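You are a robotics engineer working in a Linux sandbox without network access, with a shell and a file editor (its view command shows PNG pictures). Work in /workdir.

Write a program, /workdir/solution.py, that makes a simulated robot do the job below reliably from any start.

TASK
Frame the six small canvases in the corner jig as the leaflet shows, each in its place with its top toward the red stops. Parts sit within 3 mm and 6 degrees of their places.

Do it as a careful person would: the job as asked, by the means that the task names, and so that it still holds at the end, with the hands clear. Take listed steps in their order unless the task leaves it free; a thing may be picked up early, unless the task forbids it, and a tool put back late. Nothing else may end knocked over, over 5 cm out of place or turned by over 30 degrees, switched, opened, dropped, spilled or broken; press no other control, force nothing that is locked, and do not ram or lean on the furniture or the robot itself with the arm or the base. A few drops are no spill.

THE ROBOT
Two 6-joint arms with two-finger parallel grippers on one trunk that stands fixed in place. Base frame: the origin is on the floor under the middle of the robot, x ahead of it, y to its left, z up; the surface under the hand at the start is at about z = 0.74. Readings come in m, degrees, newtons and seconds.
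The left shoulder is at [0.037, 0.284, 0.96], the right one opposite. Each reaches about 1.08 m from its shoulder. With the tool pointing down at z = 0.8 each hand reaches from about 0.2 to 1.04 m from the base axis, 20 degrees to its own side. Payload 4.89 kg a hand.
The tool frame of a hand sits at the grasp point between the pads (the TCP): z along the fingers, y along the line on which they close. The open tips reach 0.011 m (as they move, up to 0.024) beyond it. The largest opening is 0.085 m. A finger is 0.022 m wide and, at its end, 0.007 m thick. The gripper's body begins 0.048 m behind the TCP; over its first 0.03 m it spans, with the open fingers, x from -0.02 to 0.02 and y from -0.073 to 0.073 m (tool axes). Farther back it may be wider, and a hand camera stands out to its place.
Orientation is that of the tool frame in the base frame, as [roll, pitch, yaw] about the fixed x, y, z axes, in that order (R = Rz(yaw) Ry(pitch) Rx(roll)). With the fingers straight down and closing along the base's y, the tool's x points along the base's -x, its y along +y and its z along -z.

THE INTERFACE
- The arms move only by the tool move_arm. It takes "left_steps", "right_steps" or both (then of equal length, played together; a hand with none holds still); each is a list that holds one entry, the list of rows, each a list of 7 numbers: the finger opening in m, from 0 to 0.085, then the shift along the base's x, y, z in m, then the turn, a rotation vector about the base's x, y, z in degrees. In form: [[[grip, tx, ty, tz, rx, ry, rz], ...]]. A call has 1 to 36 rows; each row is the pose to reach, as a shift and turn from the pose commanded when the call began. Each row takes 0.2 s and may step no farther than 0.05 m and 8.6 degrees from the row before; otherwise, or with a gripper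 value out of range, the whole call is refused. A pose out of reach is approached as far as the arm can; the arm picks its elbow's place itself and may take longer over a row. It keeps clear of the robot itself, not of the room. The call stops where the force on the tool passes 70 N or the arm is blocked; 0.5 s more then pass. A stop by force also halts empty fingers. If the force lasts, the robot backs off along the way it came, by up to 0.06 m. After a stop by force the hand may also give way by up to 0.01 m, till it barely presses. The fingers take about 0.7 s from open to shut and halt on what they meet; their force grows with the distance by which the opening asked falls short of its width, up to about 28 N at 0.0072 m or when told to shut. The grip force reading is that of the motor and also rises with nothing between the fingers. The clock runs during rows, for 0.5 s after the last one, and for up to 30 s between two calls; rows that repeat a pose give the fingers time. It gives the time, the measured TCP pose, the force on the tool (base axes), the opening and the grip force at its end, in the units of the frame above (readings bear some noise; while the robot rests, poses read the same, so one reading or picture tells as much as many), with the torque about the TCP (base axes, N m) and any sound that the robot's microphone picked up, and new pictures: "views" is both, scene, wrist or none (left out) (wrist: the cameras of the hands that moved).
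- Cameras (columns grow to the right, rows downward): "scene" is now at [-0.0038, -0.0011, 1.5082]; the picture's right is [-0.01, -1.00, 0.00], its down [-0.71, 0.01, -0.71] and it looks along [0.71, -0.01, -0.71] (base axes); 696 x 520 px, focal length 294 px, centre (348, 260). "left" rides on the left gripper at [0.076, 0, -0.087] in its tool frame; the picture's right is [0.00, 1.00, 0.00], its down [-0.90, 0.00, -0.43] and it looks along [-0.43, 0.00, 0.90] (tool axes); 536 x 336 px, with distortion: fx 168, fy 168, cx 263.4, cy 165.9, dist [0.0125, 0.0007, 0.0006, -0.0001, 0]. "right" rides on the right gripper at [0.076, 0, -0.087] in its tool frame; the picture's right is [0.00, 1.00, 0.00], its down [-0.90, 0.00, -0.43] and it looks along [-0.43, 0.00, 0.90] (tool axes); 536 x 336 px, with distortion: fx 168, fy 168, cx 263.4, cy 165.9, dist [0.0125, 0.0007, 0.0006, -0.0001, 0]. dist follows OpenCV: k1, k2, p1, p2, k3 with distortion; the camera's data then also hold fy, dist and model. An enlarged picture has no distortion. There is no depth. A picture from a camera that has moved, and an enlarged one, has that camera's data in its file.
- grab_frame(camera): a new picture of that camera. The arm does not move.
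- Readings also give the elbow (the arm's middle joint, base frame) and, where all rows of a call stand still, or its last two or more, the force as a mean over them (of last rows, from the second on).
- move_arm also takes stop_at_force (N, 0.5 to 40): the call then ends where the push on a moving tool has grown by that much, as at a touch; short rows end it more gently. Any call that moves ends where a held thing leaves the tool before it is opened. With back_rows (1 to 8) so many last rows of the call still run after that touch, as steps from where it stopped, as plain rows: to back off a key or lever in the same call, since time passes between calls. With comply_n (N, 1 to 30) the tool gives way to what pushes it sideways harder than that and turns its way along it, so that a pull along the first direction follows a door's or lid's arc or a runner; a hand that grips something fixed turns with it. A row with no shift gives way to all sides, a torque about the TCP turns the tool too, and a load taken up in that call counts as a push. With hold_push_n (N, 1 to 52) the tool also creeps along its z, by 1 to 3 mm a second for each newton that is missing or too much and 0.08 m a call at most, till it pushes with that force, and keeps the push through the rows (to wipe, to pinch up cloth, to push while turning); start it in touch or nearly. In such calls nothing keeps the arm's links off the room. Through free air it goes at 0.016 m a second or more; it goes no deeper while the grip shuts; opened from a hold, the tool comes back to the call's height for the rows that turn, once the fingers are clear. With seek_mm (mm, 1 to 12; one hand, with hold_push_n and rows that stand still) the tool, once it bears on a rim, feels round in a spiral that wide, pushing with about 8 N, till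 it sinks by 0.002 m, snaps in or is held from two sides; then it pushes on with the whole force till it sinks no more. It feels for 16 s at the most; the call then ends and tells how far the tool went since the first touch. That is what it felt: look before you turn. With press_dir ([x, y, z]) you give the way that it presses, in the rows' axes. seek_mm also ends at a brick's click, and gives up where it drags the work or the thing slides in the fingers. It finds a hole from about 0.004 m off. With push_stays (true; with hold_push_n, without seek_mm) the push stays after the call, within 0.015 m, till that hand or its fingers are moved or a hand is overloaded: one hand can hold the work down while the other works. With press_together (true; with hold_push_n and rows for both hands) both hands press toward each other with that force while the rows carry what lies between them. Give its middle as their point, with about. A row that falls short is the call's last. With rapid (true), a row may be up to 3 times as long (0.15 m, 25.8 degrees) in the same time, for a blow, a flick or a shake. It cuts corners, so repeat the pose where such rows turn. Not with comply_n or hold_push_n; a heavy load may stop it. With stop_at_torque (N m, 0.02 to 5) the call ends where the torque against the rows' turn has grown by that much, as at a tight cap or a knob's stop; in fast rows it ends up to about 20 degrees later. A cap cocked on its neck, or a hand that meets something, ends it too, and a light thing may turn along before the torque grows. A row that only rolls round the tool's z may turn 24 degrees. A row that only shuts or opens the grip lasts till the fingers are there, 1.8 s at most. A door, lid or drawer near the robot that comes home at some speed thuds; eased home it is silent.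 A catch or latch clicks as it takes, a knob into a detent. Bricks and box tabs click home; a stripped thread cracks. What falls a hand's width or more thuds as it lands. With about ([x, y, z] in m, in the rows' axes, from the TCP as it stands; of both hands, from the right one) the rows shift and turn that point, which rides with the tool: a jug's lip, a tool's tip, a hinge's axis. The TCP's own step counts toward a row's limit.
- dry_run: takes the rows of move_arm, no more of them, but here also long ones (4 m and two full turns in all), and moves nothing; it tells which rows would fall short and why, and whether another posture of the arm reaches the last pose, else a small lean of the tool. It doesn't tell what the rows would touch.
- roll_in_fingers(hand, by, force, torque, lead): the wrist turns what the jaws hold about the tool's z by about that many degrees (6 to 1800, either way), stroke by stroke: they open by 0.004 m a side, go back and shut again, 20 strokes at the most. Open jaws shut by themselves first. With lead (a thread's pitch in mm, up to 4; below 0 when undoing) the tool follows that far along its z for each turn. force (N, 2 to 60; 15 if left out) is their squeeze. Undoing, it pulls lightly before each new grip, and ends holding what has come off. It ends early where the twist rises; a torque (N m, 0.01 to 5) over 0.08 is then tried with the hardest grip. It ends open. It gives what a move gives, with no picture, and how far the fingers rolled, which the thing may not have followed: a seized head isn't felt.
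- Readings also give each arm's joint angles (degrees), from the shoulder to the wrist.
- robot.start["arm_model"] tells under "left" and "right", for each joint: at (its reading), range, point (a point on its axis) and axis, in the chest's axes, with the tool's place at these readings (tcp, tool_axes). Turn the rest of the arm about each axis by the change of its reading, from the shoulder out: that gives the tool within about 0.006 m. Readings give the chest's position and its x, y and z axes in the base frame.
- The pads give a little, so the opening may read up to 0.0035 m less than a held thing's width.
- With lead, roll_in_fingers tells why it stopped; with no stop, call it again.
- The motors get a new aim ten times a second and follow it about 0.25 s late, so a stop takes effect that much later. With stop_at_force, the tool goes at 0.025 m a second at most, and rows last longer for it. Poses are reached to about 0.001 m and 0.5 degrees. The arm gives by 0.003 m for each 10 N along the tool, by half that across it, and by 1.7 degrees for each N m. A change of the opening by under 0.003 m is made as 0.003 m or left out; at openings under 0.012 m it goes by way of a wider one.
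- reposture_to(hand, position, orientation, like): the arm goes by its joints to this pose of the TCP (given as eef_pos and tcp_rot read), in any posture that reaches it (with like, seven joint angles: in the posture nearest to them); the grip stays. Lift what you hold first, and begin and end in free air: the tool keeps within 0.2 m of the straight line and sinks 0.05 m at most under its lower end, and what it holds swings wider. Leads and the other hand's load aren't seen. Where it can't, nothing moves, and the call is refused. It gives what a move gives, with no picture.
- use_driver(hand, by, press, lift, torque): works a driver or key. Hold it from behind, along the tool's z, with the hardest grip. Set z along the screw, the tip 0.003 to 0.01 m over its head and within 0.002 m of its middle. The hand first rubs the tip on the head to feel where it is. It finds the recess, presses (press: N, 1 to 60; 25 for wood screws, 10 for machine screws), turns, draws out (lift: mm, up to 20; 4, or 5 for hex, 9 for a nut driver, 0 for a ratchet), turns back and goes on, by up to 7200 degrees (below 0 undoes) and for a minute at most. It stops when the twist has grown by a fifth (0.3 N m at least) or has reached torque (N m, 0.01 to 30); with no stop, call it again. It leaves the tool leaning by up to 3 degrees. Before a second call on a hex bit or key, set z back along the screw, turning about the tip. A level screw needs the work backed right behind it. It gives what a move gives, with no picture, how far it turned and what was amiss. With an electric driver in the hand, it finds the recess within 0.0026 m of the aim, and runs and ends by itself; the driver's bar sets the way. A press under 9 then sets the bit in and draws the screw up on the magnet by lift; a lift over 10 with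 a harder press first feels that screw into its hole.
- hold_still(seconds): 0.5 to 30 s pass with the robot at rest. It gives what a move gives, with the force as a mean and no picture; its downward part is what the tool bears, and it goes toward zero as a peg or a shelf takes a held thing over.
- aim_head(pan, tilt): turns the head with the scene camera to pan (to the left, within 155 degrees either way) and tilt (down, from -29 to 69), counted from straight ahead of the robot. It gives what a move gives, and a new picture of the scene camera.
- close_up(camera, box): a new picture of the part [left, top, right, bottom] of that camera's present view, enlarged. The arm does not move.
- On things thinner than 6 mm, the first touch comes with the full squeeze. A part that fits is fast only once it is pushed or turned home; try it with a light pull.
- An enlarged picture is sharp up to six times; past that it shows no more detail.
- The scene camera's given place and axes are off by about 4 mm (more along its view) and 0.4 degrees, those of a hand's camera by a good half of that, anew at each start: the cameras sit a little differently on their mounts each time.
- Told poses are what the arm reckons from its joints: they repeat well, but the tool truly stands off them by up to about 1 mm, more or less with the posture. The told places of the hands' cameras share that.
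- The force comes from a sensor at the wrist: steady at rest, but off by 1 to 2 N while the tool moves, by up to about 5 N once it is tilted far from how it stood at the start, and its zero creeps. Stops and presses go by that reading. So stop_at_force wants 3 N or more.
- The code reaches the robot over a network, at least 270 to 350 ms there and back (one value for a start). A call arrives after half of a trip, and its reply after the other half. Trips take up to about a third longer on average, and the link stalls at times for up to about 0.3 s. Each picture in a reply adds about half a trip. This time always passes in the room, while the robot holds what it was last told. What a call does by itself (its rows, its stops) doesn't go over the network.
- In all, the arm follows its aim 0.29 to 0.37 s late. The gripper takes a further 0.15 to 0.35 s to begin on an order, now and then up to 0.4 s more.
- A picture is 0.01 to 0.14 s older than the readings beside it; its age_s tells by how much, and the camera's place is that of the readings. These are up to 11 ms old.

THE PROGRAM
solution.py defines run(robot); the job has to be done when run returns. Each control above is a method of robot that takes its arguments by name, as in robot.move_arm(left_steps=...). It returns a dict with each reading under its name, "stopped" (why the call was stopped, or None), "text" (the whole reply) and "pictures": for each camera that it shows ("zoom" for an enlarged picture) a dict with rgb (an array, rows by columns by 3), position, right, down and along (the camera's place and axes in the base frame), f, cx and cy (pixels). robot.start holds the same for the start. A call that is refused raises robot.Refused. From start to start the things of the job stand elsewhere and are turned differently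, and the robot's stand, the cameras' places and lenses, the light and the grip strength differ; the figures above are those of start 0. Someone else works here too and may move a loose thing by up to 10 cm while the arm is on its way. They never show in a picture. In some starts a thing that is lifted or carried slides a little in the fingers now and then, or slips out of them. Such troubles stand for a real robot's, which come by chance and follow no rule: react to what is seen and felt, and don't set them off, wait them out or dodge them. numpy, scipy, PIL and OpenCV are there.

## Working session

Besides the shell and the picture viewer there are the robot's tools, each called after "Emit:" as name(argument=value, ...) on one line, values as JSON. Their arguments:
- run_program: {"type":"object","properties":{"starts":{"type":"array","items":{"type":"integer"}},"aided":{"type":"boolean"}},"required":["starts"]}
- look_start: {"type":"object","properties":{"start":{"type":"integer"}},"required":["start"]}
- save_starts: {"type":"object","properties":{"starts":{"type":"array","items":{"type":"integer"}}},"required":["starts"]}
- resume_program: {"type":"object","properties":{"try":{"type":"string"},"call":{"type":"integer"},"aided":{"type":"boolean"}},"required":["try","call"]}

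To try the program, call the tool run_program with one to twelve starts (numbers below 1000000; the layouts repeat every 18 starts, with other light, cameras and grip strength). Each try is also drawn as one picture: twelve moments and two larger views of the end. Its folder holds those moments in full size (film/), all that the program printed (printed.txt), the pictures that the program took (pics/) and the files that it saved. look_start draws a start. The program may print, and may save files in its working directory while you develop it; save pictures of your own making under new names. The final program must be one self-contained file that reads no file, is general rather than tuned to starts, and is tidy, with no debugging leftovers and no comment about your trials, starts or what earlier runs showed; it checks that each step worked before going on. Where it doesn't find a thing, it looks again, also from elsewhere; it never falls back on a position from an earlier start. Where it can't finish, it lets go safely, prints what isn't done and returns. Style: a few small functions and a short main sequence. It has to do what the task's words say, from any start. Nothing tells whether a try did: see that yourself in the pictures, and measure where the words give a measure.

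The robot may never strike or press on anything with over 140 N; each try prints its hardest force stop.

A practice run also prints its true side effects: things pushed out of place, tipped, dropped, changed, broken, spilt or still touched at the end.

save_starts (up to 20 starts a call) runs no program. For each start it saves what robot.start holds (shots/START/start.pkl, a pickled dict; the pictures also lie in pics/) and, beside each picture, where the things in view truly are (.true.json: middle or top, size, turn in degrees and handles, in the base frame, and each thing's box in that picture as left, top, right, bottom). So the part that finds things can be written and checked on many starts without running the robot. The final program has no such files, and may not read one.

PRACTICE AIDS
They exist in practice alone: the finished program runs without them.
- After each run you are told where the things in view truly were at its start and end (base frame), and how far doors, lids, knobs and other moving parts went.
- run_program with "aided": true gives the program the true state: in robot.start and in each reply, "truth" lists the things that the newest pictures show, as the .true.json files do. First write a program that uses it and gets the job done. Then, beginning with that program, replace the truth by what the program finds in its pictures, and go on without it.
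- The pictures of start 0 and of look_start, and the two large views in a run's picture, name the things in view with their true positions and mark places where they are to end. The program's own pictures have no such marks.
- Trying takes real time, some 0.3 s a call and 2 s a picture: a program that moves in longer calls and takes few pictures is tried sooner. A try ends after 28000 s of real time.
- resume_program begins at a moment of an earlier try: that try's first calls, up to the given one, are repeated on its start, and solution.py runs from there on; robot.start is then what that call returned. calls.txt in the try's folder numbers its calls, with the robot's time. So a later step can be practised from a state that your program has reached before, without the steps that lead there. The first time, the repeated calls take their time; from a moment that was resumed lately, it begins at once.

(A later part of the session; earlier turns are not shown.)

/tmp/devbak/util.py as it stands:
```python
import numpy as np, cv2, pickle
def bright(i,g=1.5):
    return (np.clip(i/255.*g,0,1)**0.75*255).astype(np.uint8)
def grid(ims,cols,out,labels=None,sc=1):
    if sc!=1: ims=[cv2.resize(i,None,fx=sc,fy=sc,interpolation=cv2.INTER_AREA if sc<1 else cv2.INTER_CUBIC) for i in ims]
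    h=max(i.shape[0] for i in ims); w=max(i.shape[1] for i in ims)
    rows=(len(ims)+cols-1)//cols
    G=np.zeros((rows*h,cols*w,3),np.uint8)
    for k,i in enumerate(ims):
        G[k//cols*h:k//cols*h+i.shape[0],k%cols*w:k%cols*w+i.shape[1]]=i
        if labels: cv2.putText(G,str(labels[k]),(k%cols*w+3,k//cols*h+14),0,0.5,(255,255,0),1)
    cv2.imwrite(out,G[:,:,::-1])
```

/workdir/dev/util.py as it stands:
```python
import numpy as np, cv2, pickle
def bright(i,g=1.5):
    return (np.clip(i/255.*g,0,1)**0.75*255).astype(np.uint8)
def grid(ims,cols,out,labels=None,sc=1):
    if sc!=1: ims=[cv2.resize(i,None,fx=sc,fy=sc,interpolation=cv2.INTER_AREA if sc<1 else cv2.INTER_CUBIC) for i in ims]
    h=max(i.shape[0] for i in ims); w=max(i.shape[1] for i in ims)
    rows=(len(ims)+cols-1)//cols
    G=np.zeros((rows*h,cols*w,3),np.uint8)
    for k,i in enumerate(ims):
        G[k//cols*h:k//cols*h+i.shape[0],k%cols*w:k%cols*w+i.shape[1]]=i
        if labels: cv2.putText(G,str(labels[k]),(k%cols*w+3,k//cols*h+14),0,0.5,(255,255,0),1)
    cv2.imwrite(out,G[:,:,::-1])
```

```bash
cd /workdir/dev && sed -n '/^def credence/,$p' p2_vision.py | head -120; sed -n '1,135p' p4_plan.py
```

```text
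def credence(view, kind, at, score):
    """A fit's score, and what else tells a part from its surroundings. A motif's strokes may fit a key's edges,
    but not its pale wood. Any long edge is much like a bar's sides, so its ends and its colour count as well."""
    if kind is KEY:
        red, _, blue = colour_of(view, kind, at)
        return score if red > max(110, 1.3 * blue) else score - 0.12
    if kind not in BARS:
        return score
    core = plane(np.arange(-60, 61, 8), np.array([-14, 5, 17]), 4).reshape(-1, 3) * MM
    red, green, blue = view.colours_at(apply(at, core)).T
    return (score * ends_score(view, kind, at)) ** 0.5 + 0.22 * np.mean((red > 1.45 * green) & (red > 2.5 * blue))


def find_stray(view, kind, around, could_rest):
    """The likeliest pose of a part near a point, however it has fallen, and its score."""
    def is_possible(at):
        return could_rest(kind, at) and view.shows(apply(at, kind.shape.points)).mean() > 0.7

    finder, fits = Finder(view, around[:2] - 0.2, around[:2] + 0.2), [(np.eye(4), 0.0)]
    for resting in resting_poses(kind):
        for guess in itertools.islice(filter(is_possible, finder.candidates(kind, resting)), 6 if kind is KEY else 3):
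            for lean in (0, 16):
                at, score = fit(view, kind.shape, guess, leeway(4, 4, 5, lean, lean, 8))
                if angle_between(at, guess) < 35 and is_possible(at):
                    fits.append((at, credence(view, kind, at, score)))
    return max(fits, key=lambda f: f[1])

# ---------------------------------------------------------------- planning

@dataclass(eq=False)
class Part:
    """For a canvas, top_evidence adds up how clearly the pictures have shown that its pose has the top right."""
    kind: Kind
    at: np.ndarray
    seat: Seat = None
    motif: str = None
    top_evidence: float = 0.0

    @property
    def is_level(self):
        return angle_between(self.at, levelled(self.at)) < 2

    @property
    def stands_on_table(self):
        return abs(self.at[2, 3] - TABLE_Z) < 0.006 and tilt_of(self.at) < 2

    @property
    def is_tipped(self):
        return self.kind in (KEY, *BARS) and tilt_of(self.at) > 60

    def lies_as(self, goal):
        """Whether each corner is where that pose has it."""
        offsets = apply(self.at, self.kind.shape.corners) - apply(goal, self.kind.shape.corners)
        aside, up = np.linalg.norm(offsets[:, :2], axis=1), offsets[:, 2]
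        return aside.max() < 3 * MM and up.max() < 3.5 * MM and up.mean() > -5 * MM


class Bench:
    """What is known of the table: its corners, the jig, the leaflet and the parts. It also keeps the tool
    poses of moves that failed, and the poses at which a part seemed to lie but could not be taken."""

    def __init__(self, robot):
        self.robot, self.arms = robot, [Arm(robot, "left"), Arm(robot, "right")]
        self.head = self.low = self.high = self.jig = self.leaflet = self.relief = None
        self.parts, self.misses, self.mistaken, self.last_place = [], [], [], None

    def solids(self, near, *but, reach=0.25):
        things = [(JIG.shape, self.jig)] + [(part.kind.shape, part.at) for part in self.parts if part not in but]
        return [(shape, at) for shape, at in things if distance(at, near) < reach]

    def is_late(self):
        return max(arm.clock for arm in self.arms) > TIME_LIMIT

    def doubts(self, at):
        return sum(distance(at, mistake) < 0.008 for mistake in self.mistaken)

    def in_seat(self, seat):
        return next((part for part in self.parts if part.seat is seat), None)

    def empty(self, seats):
        return [seat for seat in seats if not self.in_seat(seat)]

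    def sockets(self):
        """The empty seats of keys at which both bars are in."""
        return [seat for seat in self.empty(KEY_SEATS) if not self.empty(seat.supports)]

    def loose(self):
        return [part for part in self.parts if not part.seat]

    def missing(self):
        """The kinds of which parts are yet to be found, one entry for each."""
        return list((Counter(seat.kind for seat in SEATS) - Counter(part.kind for part in self.parts)).elements())


def relief_of(bench):
    """The heights of the bare table and of the leaflet, with a margin round it, for each square millimetre."""
    xs, ys = [np.arange(low - BORDER, high + BORDER, MM) for low, high in zip(bench.low, bench.high)]
    behind, aside, _ = np.moveaxis(apply(inv(bench.leaflet), plane(xs, ys, TABLE_Z)), 2, 0)
    leaflet = (np.abs(aside) < 0.222) * (behind < 0.19) * np.clip(1.73 * (behind + 0.012), 0, 0.27)
    return np.float32(TABLE_Z + leaflet)


def hand_points(opening):
    return np.vstack([gripper_shape(round(opening, 3)).points, WRIST.points])


class Obstacles:
    """A map of heights over the table, and the walls behind it and to its right."""

    def __init__(self, bench, *but):
        self.bench, self.origin, heights = bench, bench.low - BORDER, np.zeros_like(bench.relief)
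        solids = [(JIG.shape, bench.jig, 0)]
        solids += [(part.kind.hull, part.at, 0 if part.seat else 3) for part in bench.parts if part not in but]
        faces = [(apply(at, face), margin) for shape, at, margin in solids for face in shape.faces]
        for face, margin in sorted(faces, key=lambda f: f[0][:, 2].max()):
            outline = [np.int32(np.rint((face[:, :2] - self.origin)[:, ::-1] / MM))]
            cv2.fillPoly(heights, outline, face[:, 2].max())
            if margin:
                cv2.polylines(heights, outline, True, face[:, 2].max(), 2 * margin)
        self.heights = np.maximum(heights, bench.relief)

    def under(self, points):
        cells = np.clip(np.rint((points[:, :2] - self.origin) / MM), 0, np.array(self.heights.shape) - 1).astype(int)
        return self.heights[tuple(cells.T)]

    def headroom(self, points):
        """How far the points may sink before one of them meets something."""
        x, y, z = points.T
        if x.max() > self.bench.high[0] + 0.01 or y.min() < self.bench.low[1] - 0.01:
            return -np.inf
        return np.min(z - self.under(points))

    def laid_down(self, kind, at):
        """The nearest pose in which a part lies level on what is under it."""
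        points = apply(levelled(at), kind.shape.points)
        return raised(levelled(at), np.median(self.under(points)) - points[:, 2].min())

    def could_rest(self, kind, at):
        """Whether a part at this pose would lie on something, neither in the air nor sunk into it."""
        beside_leaflet = overlap(footprint(kind.shape, at), footprint(LEAFLET_SHADE, self.bench.leaflet)) < 0.3
        points, errors = apply(at, kind.shape.points), np.c_[rectangle(2 * MM, 2 * MM), np.zeros(4)]
        is_borne = any(-0.012 < self.headroom(points + error) < 0.006 for error in errors)
        return at[0, 3] > self.bench.low[0] and beside_leaflet and is_borne

    def allow(self, arm, tool, opening, room=1.5 * MM, load=np.zeros((0, 3))):
        """Whether the arm can take this pose with room to spare, with the load's points in its hand."""
        x, y, z = arm.wrist(tool[:3, 3], tool[:3, 2])[0] - [*self.bench.low, TABLE_Z]
        off_wall = np.interp(x, [0.02, 0.15], [0.072, 0.046])  # a door frame stands out by the table's front
        if not arm.reaches(tool) or y < off_wall or z < 0.1:
            return False
        return self.headroom(apply(tool, np.vstack([hand_points(opening), load]))) > room

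    def allow_descent(self, arm, tool, opening):
        misses = [miss for miss in self.bench.misses
                  if np.linalg.norm((tool - miss)[:2, 3]) < 0.008 and angle_between(tool, miss) < 10]
        return len(misses) < 2 and self.allow(arm, tool, opening) and arm.reaches(raised(tool, HOVER))


# A way to hold a part: the tool's pose in the part's frame as the jaws come down and once they have shut
# and set the part straight, their opening and skew as they come down, and whether it can be seated so.
Hold = namedtuple("Hold", "grip tool shut opening skew seats cost")
```

```bash
cd /workdir/dev && for s in 124 125 126; do echo == $s; grep -v "^   #\|^ *\.$\|jaws\| sits \| inspect " ../runs/048_start$s/printed.txt | awk '/FORCED/{n=NR} {a[NR]=$0} END{for(i=n;i<=NR;i++)print a[i]}' | grep -v "STRAY.* 0\.[0-3]. at\|look_again 0\.[0-3]" | cut -c1-170 | head -22; done; cat show.py
```

```text
== 124
   FORCED over socket
   SETBACK forced
Setback: forced
   stock 9 missing ['bow tie key', 'bow tie key'] 0.12
   fit118 look_again 0.70 [-0.8 -0.4 -0.5|-0.1 3.0 -0.9] f715
   fit119 look_again 0.70 [0.0 0.2 0.6|0.1 0.0 0.0] f715
   fit120 STRAY bow tie key 0.43 at [0.693, -0.184, 0.762] around [0.69, -0.2] truth [0.693, -0.191, 0.764] off [ 2.  0. -2.] yaw -159.0/21 tilt 90/84
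   fit121 look_again 0.67 [-0.2 2.6 0.1|1.8 0.3 -2.5] f715
   fit122 look_again 0.63 [-0.7 1.1 -0.3|-0.0 -0.3 -0.0] f715
   ENTER bow tie key in  level truth [0.693, -0.191, 0.764] off [-4. -2. -3.] yaw -159.0/-51 tilt 90/90
   fit123 look_again 0.53 [-0.7 0.4 -1.0|3.2 2.7 1.1] f601
   PRESS -7.0 is_bare_socket
   fit129 STRAY bow tie key 0.45 at [0.559, -0.205, 0.753] around [0.63, -0.06] truth [0.693, -0.191, 0.764] off [-142.  -13.  -11.] yaw -159.0/-107 tilt 90/88
   fit132 STRAY bow tie key 0.41 at [0.686, -0.012, 0.767] around [0.78, -0.06] truth [0.692, -0.014, 0.763] off [ 1. -0.  1.] yaw -113.0/68 tilt 76/109
   fit133 look_again 0.58 [0.9 -0.6 -0.1|-7.8 -0.4 5.1] f657
   fit135 STRAY bow tie key 0.43 at [0.686, -0.011, 0.766] around [0.69, -0.01] truth [0.692, -0.014, 0.763] off [1. 0. 2.] yaw -113.0/66 tilt 76/101
   fit136 look_again 0.59 [0.0 0.5 -0.2|0.2 0.4 0.7] f657
   ENTER bow tie key in  leaning truth [0.692, -0.014, 0.763] off [1. 0. 2.] yaw -113.0/66 tilt 76/101
t756 #338 bow tie key left from [0.686, -0.011] w 15.0 lean 0 skew 0 cant -90 to [-0.167, 0.056] STAGE PERCHED
   fit138 sight 0.67 [-0.6 0.2 -1.0|2.2 0.0 -0.5] f916
   fit139 set_down 0.71 [-0.5 0.7 -0.1|0.0 2.1 0.0] f834
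t808 #353 bow tie key left from [0.614, -0.049] w 24 lean 45 skew 0 cant 0 to [-0.159, 0.056] STAGE PERCHED
== 125
   FORCED over socket
   SETBACK forced
Setback: forced
   stock 11 missing ['bow tie key'] 0.08
   fit101 look_again 0.58 [-0.5 -0.0 7.7|-6.0 -2.3 -0.4] f588
   fit102 look_again 0.44 [0.9 0.8 -0.0|0.0 -0.0 1.5] f588
   fit103 look_again 0.45 [-0.4 1.3 -1.8|1.2 -1.5 -0.3] f588
   fit104 look_again 0.43 [-0.5 -0.1 -0.3|-0.0 -0.0 -0.3] f588
   fit105 look_again 0.55 [-0.4 0.7 2.8|4.9 -2.3 0.8] f588
   fit106 look_again 0.52 [-0.0 -0.8 0.0|0.0 0.0 0.5] f588
   PRESS -7.6 is_bare_socket
   fit111 STRAY bow tie key 0.44 at [0.683, -0.023, 0.759] around [0.63, -0.06] truth [0.685, -0.027, 0.762] off [ 5.  1. -4.] yaw -110.0/69 tilt 76/100
   fit112 look_again 0.54 [-3.0 4.6 -3.9|4.1 -0.8 -2.0] f657
   ENTER bow tie key in  leaning truth [0.685, -0.027, 0.762] off [1. 0. 1.] yaw -110.0/69 tilt 76/104
t680 #296 bow tie key right from [0.679, -0.024] w 24.0 lean 80 skew 10 cant 10 to [0.014, 0.196] STAGE PERCHED
   fit117 sight 0.60 [0.1 0.7 -0.2|0.5 -0.1 -0.2] f807
   SETBACK the fingers met something
Setback: the fingers met something
   stock 11 missing ['bow tie key'] 0.08
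   fit127 look_again 0.59 [1.0 -0.2 -0.2|-0.3 -4.8 1.0] f649
   fit129 STRAY bow tie key 0.50 at [0.681, -0.035, 0.769] around [0.68, -0.02] truth [0.685, -0.026, 0.762] off [-0. -3.  7.] yaw -115.0/61 tilt 77/88
   fit131 look_again 0.41 [0.1 0.2 -0.5|2.2 0.0 0.0] f649
== 126
   FORCED over socket
   SETBACK forced
Setback: forced
   stock 9 missing ['bow tie key', 'bow tie key'] 0.06
   fit169 look_again 0.62 [-1.7 -0.7 0.0|0.0 -0.1 2.1] f601
   fit170 look_again 0.43 [-3.7 0.1 -2.3|-0.0 0.3 0.0] f601
   fit171 STRAY bow tie key 0.54 at [0.881, -0.107, 0.762] around [0.87, -0.11] truth [0.841, -0.021, 0.767] off [ 33. -86.  -5.] yaw 153.0/43 tilt 51/95
   fit172 look_again 0.60 [-4.5 -5.0 -0.8|0.0 -0.1 1.7] f601
   fit173 look_again 0.41 [-0.2 1.3 0.1|0.8 0.0 0.0] f601
   ENTER bow tie key in  leaning truth [0.836, -0.192, 0.756] off [41. 82.  0.] yaw 45.0/89 tilt 0/79
   fit178 look_again 0.59 [0.0 -0.4 -1.7|2.3 -2.6 0.5] f588
   fit179 look_again 0.58 [-0.8 -0.7 -0.2|0.0 0.0 0.5] f588
   PRESS -8.2 is_bare_socket
   fit181 STRAY bow tie key 0.50 at [0.704, -0.02, 0.751] around [0.7, -0.01] truth [0.701, -0.017, 0.764] off [ 2. -2. -6.] yaw -129.0/49 tilt 0/7
   fit182 look_again 0.66 [2.5 1.0 1.0|4.1 -12.4 1.2] f583
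   fit183 look_again 0.74 [-3.0 1.3 0.2|-0.0 0.0 -0.2] f583
   fit184 STRAY bow tie key 0.67 at [0.704, -0.018, 0.759] around [0.7, -0.02] truth [0.701, -0.017, 0.764] off [ 2. -1.  2.] yaw -129.0/51 tilt 0/11
   fit185 look_again 0.84 [-1.5 1.0 -0.6|4.2 6.0 0.2] f583
   fit186 look_again 0.73 [-0.6 0.7 0.2|-0.0 0.0 -0.3] f583
   ENTER bow tie key in  leaning truth [0.701, -0.017, 0.764] off [ 1. -1.  1.] yaw -129.0/51 tilt 0/3
t1200 #438 bow tie key left from [0.702, -0.018] w 13.6 lean 21 skew 20 cant 0 to [-0.16, 0.055] STAGE PERCHED
   fit187 sight 0.76 [0.9 1.6 -0.4|3.0 1.9 -0.3] f821
import sys,glob; from util import *
d=sorted(glob.glob('/workdir/runs/'+sys.argv[1]+'*'))[-1]; n=sys.argv[3:]
ims=[cv2.imread(f'{d}/fit{int(i):03d}.jpg')[:,:,::-1] for i in n]
ims=[cv2.resize(i,None,fx=800/i.shape[1],fy=800/i.shape[1],interpolation=cv2.INTER_AREA) for i in ims]
grid(ims,2 if len(n)<=4 else 3,'/tmp/g.png',labels=n,sc=float(sys.argv[2]))
```

```bash
cd /workdir/dev && python3 - <<'EOF'
from util import *
L=[('124',118),('124',120),('125',101),('125',112),('125',127),('126',74),('126',81),('126',169)]
ims=[cv2.resize(cv2.imread(f'/workdir/runs/048_start{s}/fit{n:03d}.jpg')[:,:,::-1],(480,300),interpolation=cv2.INTER_AREA) for s,n in L]
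grid(ims,4,'/tmp/g.png',labels=[f'{s} {n}' for s,n in L],sc=1)
EOF
for s in 124 125; do echo == $s; grep -v "^   #\|^ *\.$\|jaws\| sits \| inspect " ../runs/048_start$s/printed.txt | awk '/FORCED/{n=NR} {a[NR]=$0} END{for(i=n;i<=NR;i++)print a[i]}' | grep "^t[0-9]\|SETBACK\|ENTER\|PRESS\|stock" | cut -c1-150 | tail -n +6 | head -24; done
```

```text
== 124
t756 #338 bow tie key left from [0.686, -0.011] w 15.0 lean 0 skew 0 cant -90 to [-0.167, 0.056] STAGE PERCHED
t808 #353 bow tie key left from [0.614, -0.049] w 24 lean 45 skew 0 cant 0 to [-0.159, 0.056] STAGE PERCHED
t845 #367 bow tie key right from [0.607, -0.049] w 13.6 lean 0 skew 0 cant 0 to [-0.071, 0.087]  
   PRESS 0.8 put_in
t907 #395 bow tie key right from [0.807, -0.553] w 13.6 lean 42 skew 0 cant 0 to [0.02, -0.224] STAGE 
t921 #398 bow tie key right from [0.807, -0.553] w 13.6 lean 45 skew 0 cant 0 to [0.02, -0.224] STAGE 
t953 #412 bow tie key right from [0.787, -0.33] w 13.6 lean 0 skew 0 cant 0 to [0.071, -0.087]  
   PRESS 0.5 put_in
   SETBACK no bow tie key was found within reach
   stock 9 missing [] 0.12
t1033 #452 bow tie key right from [0.847, -0.411] w 13.6 lean 51 skew -50 cant 0 to [0.06, -0.224] STAGE 
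   SETBACK the bow tie key is not where it was seen
   stock 8 missing ['bow tie key'] 0.12
== 125
   SETBACK the fingers met something
   stock 11 missing ['bow tie key'] 0.08
   ENTER bow tie key in  leaning truth [0.685, -0.026, 0.762] off [ 1. -0.  1.] yaw -115.0/64 tilt 77/103
t755 #321 bow tie key right from [0.68, -0.023] w 24.0 lean 80 skew 10 cant 10 to [0.014, 0.196] STAGE PERCHED
   SETBACK the fingers met something
   stock 11 missing ['bow tie key'] 0.09
   ENTER bow tie key in  leaning truth [0.685, -0.026, 0.762] off [ 1. -0.  1.] yaw -118.0/61 tilt 78/101
t834 #346 bow tie key left from [0.68, -0.023] w 24.0 lean -80 skew 10 cant -10 to [0.014, 0.196] STAGE PERCHED
   SETBACK the fingers met something
   stock 11 missing ['bow tie key'] 0.08
   ENTER bow tie key in  leaning truth [0.685, -0.026, 0.762] off [ 1. -0.  1.] yaw -118.0/61 tilt 78/101
t913 #372 bow tie key left from [0.68, -0.022] w 24.0 lean -80 skew 10 cant -10 to [0.014, 0.196] STAGE PERCHED
   SETBACK the fingers met something
   stock 11 missing ['bow tie key'] 0.08
   ENTER bow tie key in  leaning truth [0.686, -0.026, 0.762] off [ 0. -0.  1.] yaw -120.0/59 tilt 79/100
t990 #398 bow tie key left from [0.68, -0.022] w 15.0 lean -29 skew -40 cant -50 to [0.014, 0.196] STAGE PERCHED
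   SETBACK the fingers met something
   stock 11 missing ['bow tie key'] 0.08
   ENTER bow tie key in  leaning truth [0.686, -0.026, 0.762] off [ 0. -0.  1.] yaw -120.0/59 tilt 79/100
t1073 #424 bow tie key left from [0.68, -0.022] w 15.0 lean -38 skew -40 cant -50 to [0.014, 0.196] STAGE PERCHED
   SETBACK the fingers met something
   stock 11 missing ['bow tie key'] 0.08
   ENTER bow tie key in  leaning truth [0.686, -0.026, 0.762] off [ 0. -0.  1.] yaw -120.0/59 tilt 79/100
t1146 #450 bow tie key left from [0.68, -0.022] w 15.0 lean -27 skew -40 cant -50 to [-0.006, 0.196] STAGE PERCHED
```

View /tmp/g.png

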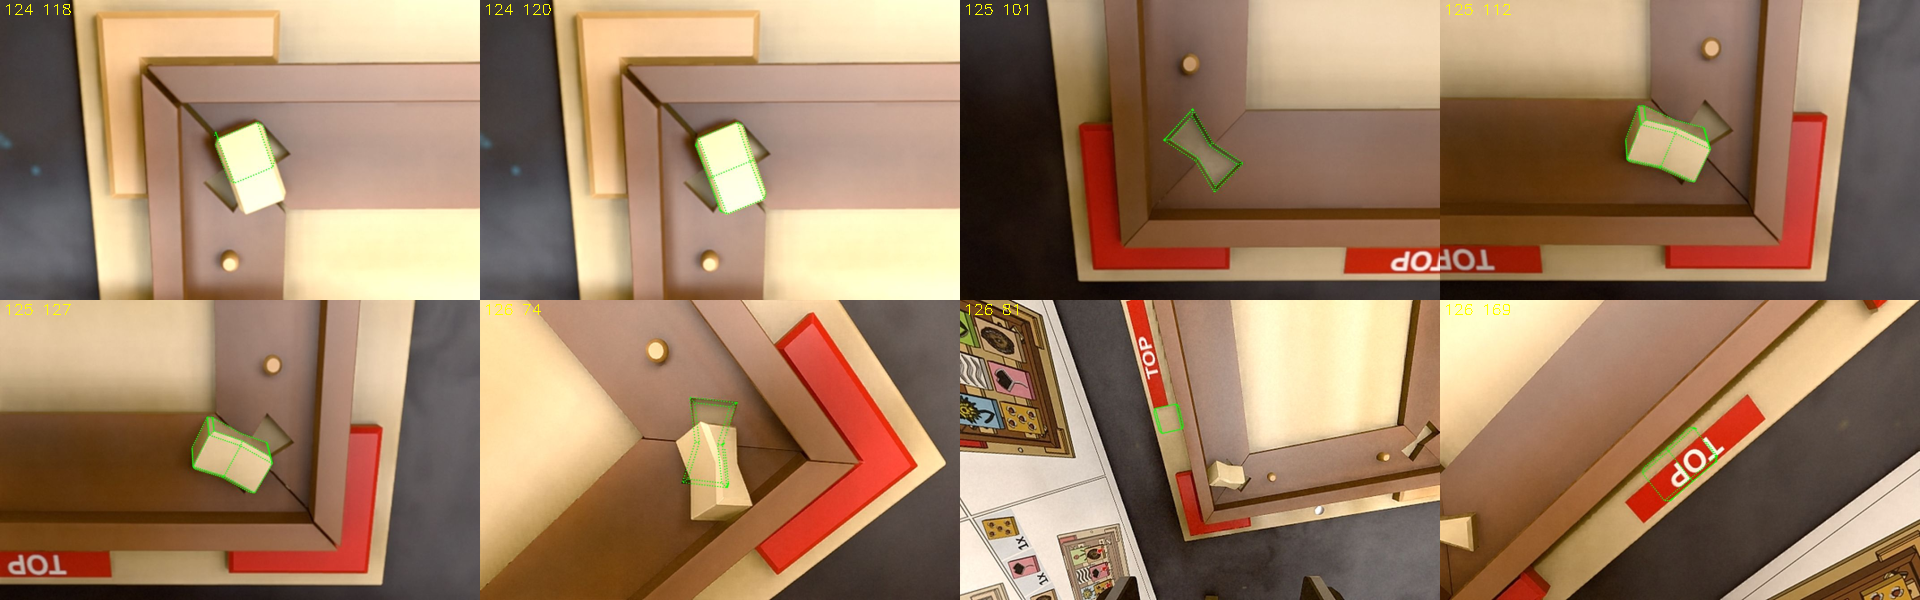

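```bash
cd /workdir/dev && cat x_seed.py; for s in 124 125 126; do echo == $s; grep -n "FORCED" ../runs/048_start$s/printed.txt; grep "^t[0-9]\|FORCED\|JIG" ../runs/048_start$s/printed.txt | cut -c1-110 | tail -n +5 | head -16; done; grep -n "ATTEMPTS\|TIME_LIMIT\|^HOVER\|^CARRY\|BELOW_KEY" p1_shapes.py; sed -n '/^class Seat/,/^SEATS/p' p1_shapes.py
```

```text
_su=set_up
def set_up(bench):
    _su(bench)
    for i in SEED:
        s=SEATS[i]; bench.parts.append(Part(s.kind,s.goals(bench.jig)[0],s,s.motif,1.0))
DBG['cap']=700
== 124
82:   FORCED over socket
149:   FORCED over socket
180:   FORCED over socket
t204 #107 bow tie key left from [0.598, 0.289] w 13.6 lean 0 skew 0 cant 0 to [0.071, 0.087]  
   FORCED over socket
t321 #165 bow tie key left from [0.845, -0.046] w 15.0 lean 6 skew 10 cant -80 to [-0.003, 0.203] STAGE PERCHE
t378 #181 bow tie key left from [0.769, 0.084] w 13.6 lean 45 skew 0 cant 0 to [0.001, 0.196] STAGE PERCHED
t409 #195 bow tie key left from [0.767, 0.092] w 13.6 lean 0 skew 0 cant 0 to [0.071, 0.087]  
t452 #221 bow tie key left from [0.605, -0.243] w 13.6 lean 0 skew 0 cant 0 to [-0.071, -0.087]  
   FORCED over socket
t543 #268 bow tie key left from [0.683, 0.329] w 13.6 lean 0 skew 0 cant 0 to [-0.071, 0.087]  
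   FORCED over socket
t756 #338 bow tie key left from [0.686, -0.011] w 15.0 lean 0 skew 0 cant -90 to [-0.167, 0.056] STAGE PERCHED
t808 #353 bow tie key left from [0.614, -0.049] w 24 lean 45 skew 0 cant 0 to [-0.159, 0.056] STAGE PERCHED
t845 #367 bow tie key right from [0.607, -0.049] w 13.6 lean 0 skew 0 cant 0 to [-0.071, 0.087]  
t907 #395 bow tie key right from [0.807, -0.553] w 13.6 lean 42 skew 0 cant 0 to [0.02, -0.224] STAGE 
t921 #398 bow tie key right from [0.807, -0.553] w 13.6 lean 45 skew 0 cant 0 to [0.02, -0.224] STAGE 
t953 #412 bow tie key right from [0.787, -0.33] w 13.6 lean 0 skew 0 cant 0 to [0.071, -0.087]  
t1033 #452 bow tie key right from [0.847, -0.411] w 13.6 lean 51 skew -50 cant 0 to [0.06, -0.224] STAGE 
== 125
105:   FORCED over socket
155:   FORCED over socket
t244 #121 short bar right from [0.544, 0.177] w 10 lean 0 skew 0 cant 0 to [0.0, 0.095]  
t286 #142 bow tie key left from [0.681, 0.277] w 13.6 lean 0 skew 0 cant 0 to [-0.071, 0.087]  
   FORCED over socket
t452 #210 bow tie key left from [0.556, -0.01] w 24 lean 45 skew 0 cant 0 to [-0.04, 0.192] STAGE PERCHED
t508 #225 bow tie key left from [0.578, 0.087] w 13.6 lean 0 skew 0 cant 0 to [0.071, 0.087]  
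   FORCED over socket
t680 #296 bow tie key right from [0.679, -0.024] w 24.0 lean 80 skew 10 cant 10 to [0.014, 0.196] STAGE PERCHE
t755 #321 bow tie key right from [0.68, -0.023] w 24.0 lean 80 skew 10 cant 10 to [0.014, 0.196] STAGE PERCHED
t834 #346 bow tie key left from [0.68, -0.023] w 24.0 lean -80 skew 10 cant -10 to [0.014, 0.196] STAGE PERCHE
t913 #372 bow tie key left from [0.68, -0.022] w 24.0 lean -80 skew 10 cant -10 to [0.014, 0.196] STAGE PERCHE
t990 #398 bow tie key left from [0.68, -0.022] w 15.0 lean -29 skew -40 cant -50 to [0.014, 0.196] STAGE PERCH
t1073 #424 bow tie key left from [0.68, -0.022] w 15.0 lean -38 skew -40 cant -50 to [0.014, 0.196] STAGE PERC
t1146 #450 bow tie key left from [0.68, -0.022] w 15.0 lean -27 skew -40 cant -50 to [-0.006, 0.196] STAGE PER
JIG [0.6158, -0.1055, 0.7495] -0.25 t 1195.1 cpu 348
== 126
81:   FORCED over socket
113:   FORCED over socket
248:   FORCED over socket
t197 #106 bow tie key right from [0.616, -0.211] w 13.6 lean 0 skew 0 cant 0 to [0.071, -0.087]  
   FORCED over socket
t297 #156 bow tie key left from [0.824, 0.146] w 13.6 lean 0 skew 0 cant 0 to [0.071, 0.087]  
   FORCED over socket
t490 #228 bow tie key left from [0.88, -0.099] w 13.6 lean 55 skew 0 cant 0 to [0.06, 0.195] STAGE PERCHED
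t549 #245 bow tie key right from [0.885, -0.102] w 13.6 lean -90 skew 0 cant 0 to [0.036, 0.202] STAGE PERCHED
t716 #296 bow tie key right from [0.842, -0.031] w 15.0 lean 20 skew 20 cant -69 to [0.04, 0.203] STAGE PERCHE
t1005 #376 bow tie key left from [0.88, 0.117] w 13.6 lean 0 skew 0 cant 0 to [-0.071, 0.087]  
   FORCED over socket
t1200 #438 bow tie key left from [0.702, -0.018] w 13.6 lean 21 skew 20 cant 0 to [-0.16, 0.055] STAGE PERCHED
t1225 #442 bow tie key left from [0.702, -0.017] w 13.6 lean -9 skew 30 cant 8 to [-0.16, 0.055] STAGE PERCHED
t1233 #445 bow tie key left from [0.701, -0.017] w 13.6 lean 3 skew 40 cant 8 to [-0.16, 0.055] STAGE PERCHED
t1241 #448 bow tie key left from [0.701, -0.017] w 13.6 lean 21 skew 20 cant 7 to [-0.16, 0.055] STAGE PERCHED
t1268 #462 bow tie key left from [0.605, -0.05] w 13.6 lean 0 skew 0 cant 0 to [0.071, 0.087]  
t1340 #499 bow tie key left from [0.606, -0.051] w 13.6 lean 0 skew 0 cant 0 to [-0.071, -0.087]  
t1386 #525 bow tie key right from [0.993, -0.441] w 13.6 lean -12 skew 0 cant 0 to [0.04, -0.185] STAGE 
23:HOVER = 0.045
24:CARRY = 0.016
26:BELOW_KEY = -0.0045
27:ATTEMPTS = 8
28:TIME_LIMIT = 6000
class Seat:
    """A place in the jig, the seats of the parts that make that place, and how far above it the jaws let go."""
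    kind: Kind
    at: np.ndarray
    supports: tuple = ()
    motif: str = None
    drop: float = 0.0

    @property
    def name(self):
        return f"{self.motif} canvas" if self.motif else self.kind.name

    def takes(self, part):
        return part.kind is self.kind and part.motif == self.motif

    def goals(self, jig):
        either_way = self.kind in (KEY, BATTEN) or self.motif == SYMMETRIC_MOTIF
        return [jig @ self.at @ pose(yaw=yaw) for yaw in ((0, 180) if either_way else (0,))]


def bar_kind(name, half_length, pegs):
    along, into = np.array([-1, -1]) / 2 ** 0.5, np.array([-1, 1]) / 2 ** 0.5
    notch = np.array([half_length - 30, -8]) + np.array(
        [-4.3 * along, -7.0 * along + 12.2 * into, 7.0 * along + 12.2 * into, 4.3 * along])
    end = np.vstack([[half_length - 10, 12], notch, [half_length - 44, -22]])
    flange = np.vstack([end, end[::-1] * [-1, 1]])
    rim = np.array([[half_length, 22], [-half_length, 22], [10 - half_length, 12], [half_length - 10, 12]])
    pins = [[(circle(3, x, -3), 8), (circle(3, x, -3), 13), (circle(2, x, -3), 15.5)] for x in pegs]
    shape = Shape(prism(flange, 0, 8), prism(rim, 0, 24), *pins, spacing=2.5)
    grips = (Grip(17, 0, 10, 11, 10, 16, 0, (15, 30)),)
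    return Kind(name, shape, 360, grips, ((-90, 0), (-42, 0), (25, 0)), most_lean=36)


def key_kind():
    bow = np.array([[12, 6.8], [0, 4.05], [-12, 6.8], [-12, -6.8], [0, -4.05], [12, -6.8]])
    shape = Shape([(inset(bow, 1.3), 0), (bow, 1.3), (bow, 13.7), (inset(bow, 1.3), 15)], spacing=0.8)
    grips = Grip(0, 0, 13.6, 7, 2.5, 10, 50, (8, 16, 24)), Grip(0, 90, 24, None, 2.5, 10, 10, (8, 14))
    return Kind("bow tie key", shape, 180, grips, ((90, 0), (0, 90)))


def tipped_key(tumble):
    """The box that a key fills after this tumble, as a kind of its own, and the key's pose in that box."""
    x, y, z = np.abs(apply(turn(*tumble), (12, 6.8, 7.5))).round(1)
    grips = [Grip(0, yaw, 2 * half, None, 2.5, 2 * z - 5, 40 if half < 10 else 10, (8, 16))
             for yaw, half in ((0, y), (90, x))]
    box = Kind("tipped key", Shape(prism(rectangle(x, y), 0, 2 * z)), grips=grips)
    return box, pose(z=z * MM) @ turn(*tumble) @ inv(KEY_MIDDLE)


def batten_kind():
    strip, pads = rectangle(103, 12), [rectangle(14.7, 24.7, x) for x in (-66, 0, 66)]
    holes = [[(circle(3.6, x, 0), 8)] for x in (-92, 92)]
    blocks = [[(pad, 8), (pad, 14), (inset(pad, 1.5), 16)] for pad in pads]
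    shape = Shape(prism(strip, 0, 8), *blocks, *holes, spacing=2.5)
    grips = Grip(0, 0, 49.4, 4, 2.5, 9, 10), Grip(0, 90, 29.4, 9.2, 9, 9, 0)
    return Kind("batten", shape, 180, grips, ((30, 0),), most_lean=36)


def canvas_kind():
    face = rectangle(25, 35)
    grips = Grip(0, 90, 50, 4, 2.5, 8, 30, (4, 7)), Grip(0, 0, 70, None, 2.5, 8, 10, (3, 5))
    hull = Shape(prism(face, 0, 15), prism(rectangle(20, 30), 0, 22))
    return Kind("canvas", Shape(prism(face, 0, 14), spacing=1.5), 180, grips, ((35, 0), (0, 35)), squeeze=3.3,
                hull=hull, gripped=Shape(prism(face - np.sign(face) * [0.5, 0], 0, 14), spacing=1.5))


def jig_kind():
    """The origin lies on the plate, x points to the red stops."""
    plate, label = rectangle(124, 140), rectangle(5.6, 30, 115.3)
    corner = np.array([[0, 0], [0, -40], [14, -40], [14, 14], [-40, 14], [-40, 0]]) + [101.6, 117.6]
    stops = [corner * signs for signs in itertools.product((1, -1), repeat=2)]
    blocks = [[(stop, 0), (stop, 8.7), (inset(stop, 1.5), 12)] for stop in stops]
    shape = Shape(prism(plate, -PLATE / MM, 0), [(label, 0)], *blocks, spacing=3)
    return Kind("jig", shape)


def tip_reach(opening):
    """How far the finger tips lie beyond the TCP."""
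    return np.interp(opening / MM, [14, 30, 50, 70, 85], [24.1, 23.5, 20.8, 16.2, 11]) * MM


def finger_pads(opening):
    tip, half = tip_reach(opening) / MM, opening / MM / 2
    pads = [rectangle(11, 3.3, 0, side * (half + 3.3)) for side in (1, -1)]
    return [[(pad, tip - 37.6), (pad, tip - 3.2), (pad * [0.7, 1], tip)] for pad in pads]


@functools.lru_cache(maxsize=None)
def gripper_shape(opening):
    """Fingers and palm in the tool frame."""
    tip, half = tip_reach(opening) / MM, opening / MM / 2
    links = [[(rectangle(20, 30, 0, side * 43), -70), (rectangle(14, 14, 0, side * (half + 14)), tip - 40),
              (rectangle(7.5, 4.5, 0, side * (half + 6)), tip - 14)] for side in (1, -1)]
    palm = prism(rectangle(20, 40), -78, -48), prism(rectangle(38, 40), -120, -78)
    return Shape(*finger_pads(opening), *links, *palm, spacing=4)


BARS = LONG_BAR, SHORT_BAR = bar_kind("long bar", 116.8, []), bar_kind("short bar", 100.8, [-42, 42])
KEY, BATTEN, CANVAS, JIG = key_kind(), batten_kind(), canvas_kind(), jig_kind()
KEY_MIDDLE = pose(z=7.5 * MM)
TIPPED_KEYS = [tipped_key(tumble) for tumble in KEY.tumbles]
# A bar that is let go at this lean falls flat.
PROPPED = pose(y=22 * MM) @ turn(x=-42) @ pose(y=-22 * MM)
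# The wrist, the camera and the box across from it, in the tool frame.
WRIST = Shape(prism(circle(42, 0, 0)[::2], -300, -100), prism(rectangle(18, 16, 78), -115, -80),
              prism(rectangle(12, 22, -43), -125, -85), spacing=8)
# The leaflet leans back; its origin is the middle of its foot.
LEAFLET = Shape([(rectangle(0.5, 210), 0), (rectangle(0.5, 210, 151), 262)], spacing=6)
LEAFLET_SHADE = Shape([(rectangle(0.5, 217, -6), -10), (rectangle(0.5, 217, 155), 269)], spacing=100)

# The leaflet's steps. The rows of canvases are listed from left to right.
LONG_SEATS = {x: Seat(LONG_BAR, pose(x * 0.079, 0, 0, -90 * x)) for x in (1, -1)}
SHORT_SEATS = {y: Seat(SHORT_BAR, pose(0, y * 0.095, 0, 90 - 90 * y)) for y in (1, -1)}
KEY_SEATS = [Seat(KEY, pose(x * 0.071, y * 0.087, 0, -45 * x * y), (LONG_SEATS[x], SHORT_SEATS[y]), drop=4 * MM)
             for x in (1, -1) for y in (1, -1)]
BATTEN_SEATS = {x: Seat(BATTEN, pose(x * 0.042, 0, 0.008, 90), tuple(SHORT_SEATS.values())) for x in (1, -1)}
ROWS = [[Seat(CANVAS, pose(x * 0.042, y, 0.016, -90), (BATTEN_SEATS[x],), motif, drop=3 * MM)
         for y, motif in zip((0.066, 0, -0.066), motifs)]
        for x, motifs in ((1, ("dandelion", "zebra", "ladybird")), (-1, ("leopard", "ginkgo", "knot")))]
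STEPS = [list(LONG_SEATS.values()), list(SHORT_SEATS.values()), KEY_SEATS, list(BATTEN_SEATS.values()), *ROWS]
SEATS = [seat for step in STEPS for seat in step]
```

```bash
cd /workdir/dev && sed -n '140,222p' p4_plan.py; sed -n '/^def colour_of/,/^def find_parts/p' p2_vision.py; cat ed.py; grep -n "close_up\|hold_still" ../runs/048_start124/calls.txt | awk '$1>280 && $1<295' | head; sed -n '276,292p' ../runs/048_start124/calls.txt | tr '\n' ';'; echo; sed -n '232,246p' ../runs/048_start125/calls.txt | tr '\n' ';'; echo; sed -n '164,178p' ../runs/048_start126/calls.txt | tr '\n' ';'
```

```text
def tool_on(grip, yaw, lean, cant, height):
    """The tool's pose in the part's frame, with the lowest corner of the tips at that height."""
    tool, tip = tool_pose((0, 0, 0), yaw, lean) @ turn(x=cant), tip_reach(grip.width * MM) / MM
    corners = [np.c_[rectangle(x, grip.width / 2 + 8), np.full(4, tip - z)] for x, z in ((7.7, 0), (11, 3.2))]
    lowest = apply(tool, np.vstack(corners))[:, 2].min()
    middle = apply(tool, [-np.clip(lean / 6, -6, 6), 0, tip - 3])
    return pose(*np.array([-middle[0], grip.y - middle[1], height - lowest]) * MM) @ tool


@functools.lru_cache(maxsize=None)
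def holds_for(kind):
    """All ways to hold a kind of part, the surest first."""
    holds, leans = [], range(-kind.most_lean, kind.most_lean + 1, 3)
    for rank, grip in enumerate(kind.grips):
        slants = [(0, grip.highest - grip.lowest), (0, 0)]
        slants += [(side * cant, 0) for cant in grip.cants for side in (1, -1)]
        for skew in range(-grip.skew, grip.skew + 1, 10):
            along, across, z = apply(inv(pose(0, grip.y * MM, 0, grip.yaw + skew)), kind.shape.points).T / MM
            width = 2 * np.abs(across[(np.abs(along) < 15) & (np.abs(across) < 45) & (z > grip.lowest)]).max()
            for flip, lean, (cant, higher) in itertools.product((0, 180), leans, set(slants)):
                seats = bool(grip.height) and not (lean or skew or cant or higher)
                height = grip.height if seats else grip.lowest + higher
                cost = rank + abs(lean) / 10 + abs(skew) / (15 if kind is KEY else 5) + 2 * higher + abs(cant)
                tools = [tool_on(grip, grip.yaw + skew + flip, lean, angle, height) for angle in (cant, 0)]
                opening = min(width + 9 + max(0, abs(cant) - 20), 85) * MM
                holds.append(Hold(grip, *tools, opening, skew, seats, cost))
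    return sorted(holds, key=lambda hold: hold.cost)


def key_box(at):
    """The box that a tipped key fills, and the key's pose in it."""
    return min(TIPPED_KEYS, key=lambda tipped: tilt_of(at @ inv(tipped[1])))


def holds_as_it_lies(part):
    if not part.is_tipped:
        return holds_for(part.kind)
    if part.kind is not KEY:
        return righting_holds(part.kind)
    box, in_box = key_box(part.at)
    return [hold._replace(tool=inv(in_box) @ hold.tool, shut=inv(in_box) @ hold.shut) for hold in holds_for(box)]


@functools.lru_cache(maxsize=None)
def righting_holds(kind):
    """Holds that serve both for a tipped part and when it is set up again: across an edge of a key,
    or on the flange of a bar that lies on its back."""
    if kind is KEY:
        grips, middle, leans = KEY.grips, KEY_MIDDLE, (45, 35, 55, 25, 65)
    else:
        grips, middle, leans = [kind.grips[0]._replace(width=9)], pose(0, -6 * MM, 4 * MM) @ turn(x=90), (4, 12, 20, 28)
    holds = []
    for lean, short, side, grip, flip in itertools.product(leans, (1, 3, 5), (1, -1), grips, (0, 180)):
        back = pose(z=-tip_reach(grip.width * MM) - short * MM)
        tool = middle @ tool_pose((0, 0, 0), grip.yaw + flip, side * lean) @ back
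        holds.append(Hold(grip, tool, tool, (grip.width + 9) * MM, 0, False, 0))
    return holds


def release_opening(hold):
    return (hold.grip.width + 4) * MM


def seating_moves(obstacles, part, seat):
    """The moves by which an upright hand could put the part in, wherever it lies now."""
    bench = obstacles.bench
    goals, holds = seat.goals(bench.jig), [hold for hold in holds_for(part.kind) if hold.seats]
    return [Move(part, arm, hold, goal, seat, hold.cost)
            for arm, hold, goal in itertools.product(bench.arms, holds, goals)
            if obstacles.allow_descent(arm, raised(goal, 0.018) @ hold.tool, release_opening(hold))]


def best_from(obstacles, at, moves):
    """The easiest of the moves that can begin with the part at this pose."""
    best = None
    for move in moves:
        if obstacles.allow_descent(move.arm, at @ move.hold.tool, move.hold.opening):
            rolls = np.array([move.arm.coordinates(place @ move.hold.tool)[6] for place in (at, move.goal)])
            cost = move.cost + np.ptp(rolls) / 200 + np.abs(rolls).max() / 400 + distance(at, move.goal)
            if not best or cost < best.cost:
                best = move._replace(cost=cost)
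    return best

def colour_of(view, kind, at):
    core = 0.6 * kind.shape.points + 0.4 * kind.shape.points.mean(0)
    return np.median(view.colours_at(apply(at, core)), axis=0)


def has_its_colour(view, kind, at):
    """All parts but the canvases are of wood, which is redder than it is blue."""
    red, _, blue = colour_of(view, kind, at)
    return kind is CANVAS or red > blue


def find_parts(view, finder, kinds, taken):
def sub(f,a,b):
    s=open(f).read(); assert s.count(a)==1,(f,a,s.count(a)); open(f,'w').write(s.replace(a,b))
def between(f,a,b,new):
    s=open(f).read(); assert s.count(a)==1,(f,a,s.count(a)); i=s.index(a); j=s.index(b,i+1) if b else len(s); open(f,'w').write(s[:i]+new+s[j:])
280:280 594.5 s hold_still
281:281 594.7 s close_up
286:286 603.6 s hold_still
291:291 617.3 s hold_still
292:292 617.6 s close_up
293:293 619.3 s hold_still
294:294 619.6 s close_up
276 584.9 s move_arm;277 586.5 s move_arm;278 592.0 s move_arm;279 593.2 s move_arm;280 594.5 s hold_still;281 594.7 s close_up;282 596.4 s move_arm;283 598.1 s move_arm;284 600.1 s move_arm;285 601.9 s move_arm;286 603.6 s hold_still;287 605.4 s move_arm;288 607.2 s move_arm;289 611.8 s move_arm;290 616.0 s move_arm;291 617.3 s hold_still;292 617.6 s close_up;
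232 522.9 s move_arm;233 524.6 s move_arm;234 527.9 s move_arm;235 529.1 s move_arm;236 530.5 s hold_still;237 530.9 s close_up;238 532.6 s move_arm;239 534.4 s move_arm;240 536.3 s move_arm;241 538.2 s hold_still;242 540.0 s move_arm;243 541.9 s move_arm;244 546.7 s move_arm;245 550.6 s move_arm;246 552.0 s hold_still;
164 314.5 s move_arm;165 316.0 s move_arm;166 319.3 s move_arm;167 320.4 s move_arm;168 321.8 s hold_still;169 322.1 s close_up;170 323.6 s move_arm;171 325.8 s move_arm;172 327.7 s move_arm;173 329.4 s move_arm;174 331.2 s hold_still;175 332.9 s move_arm;176 334.7 s move_arm;177 339.7 s move_arm;178 344.4 s move_arm;
```

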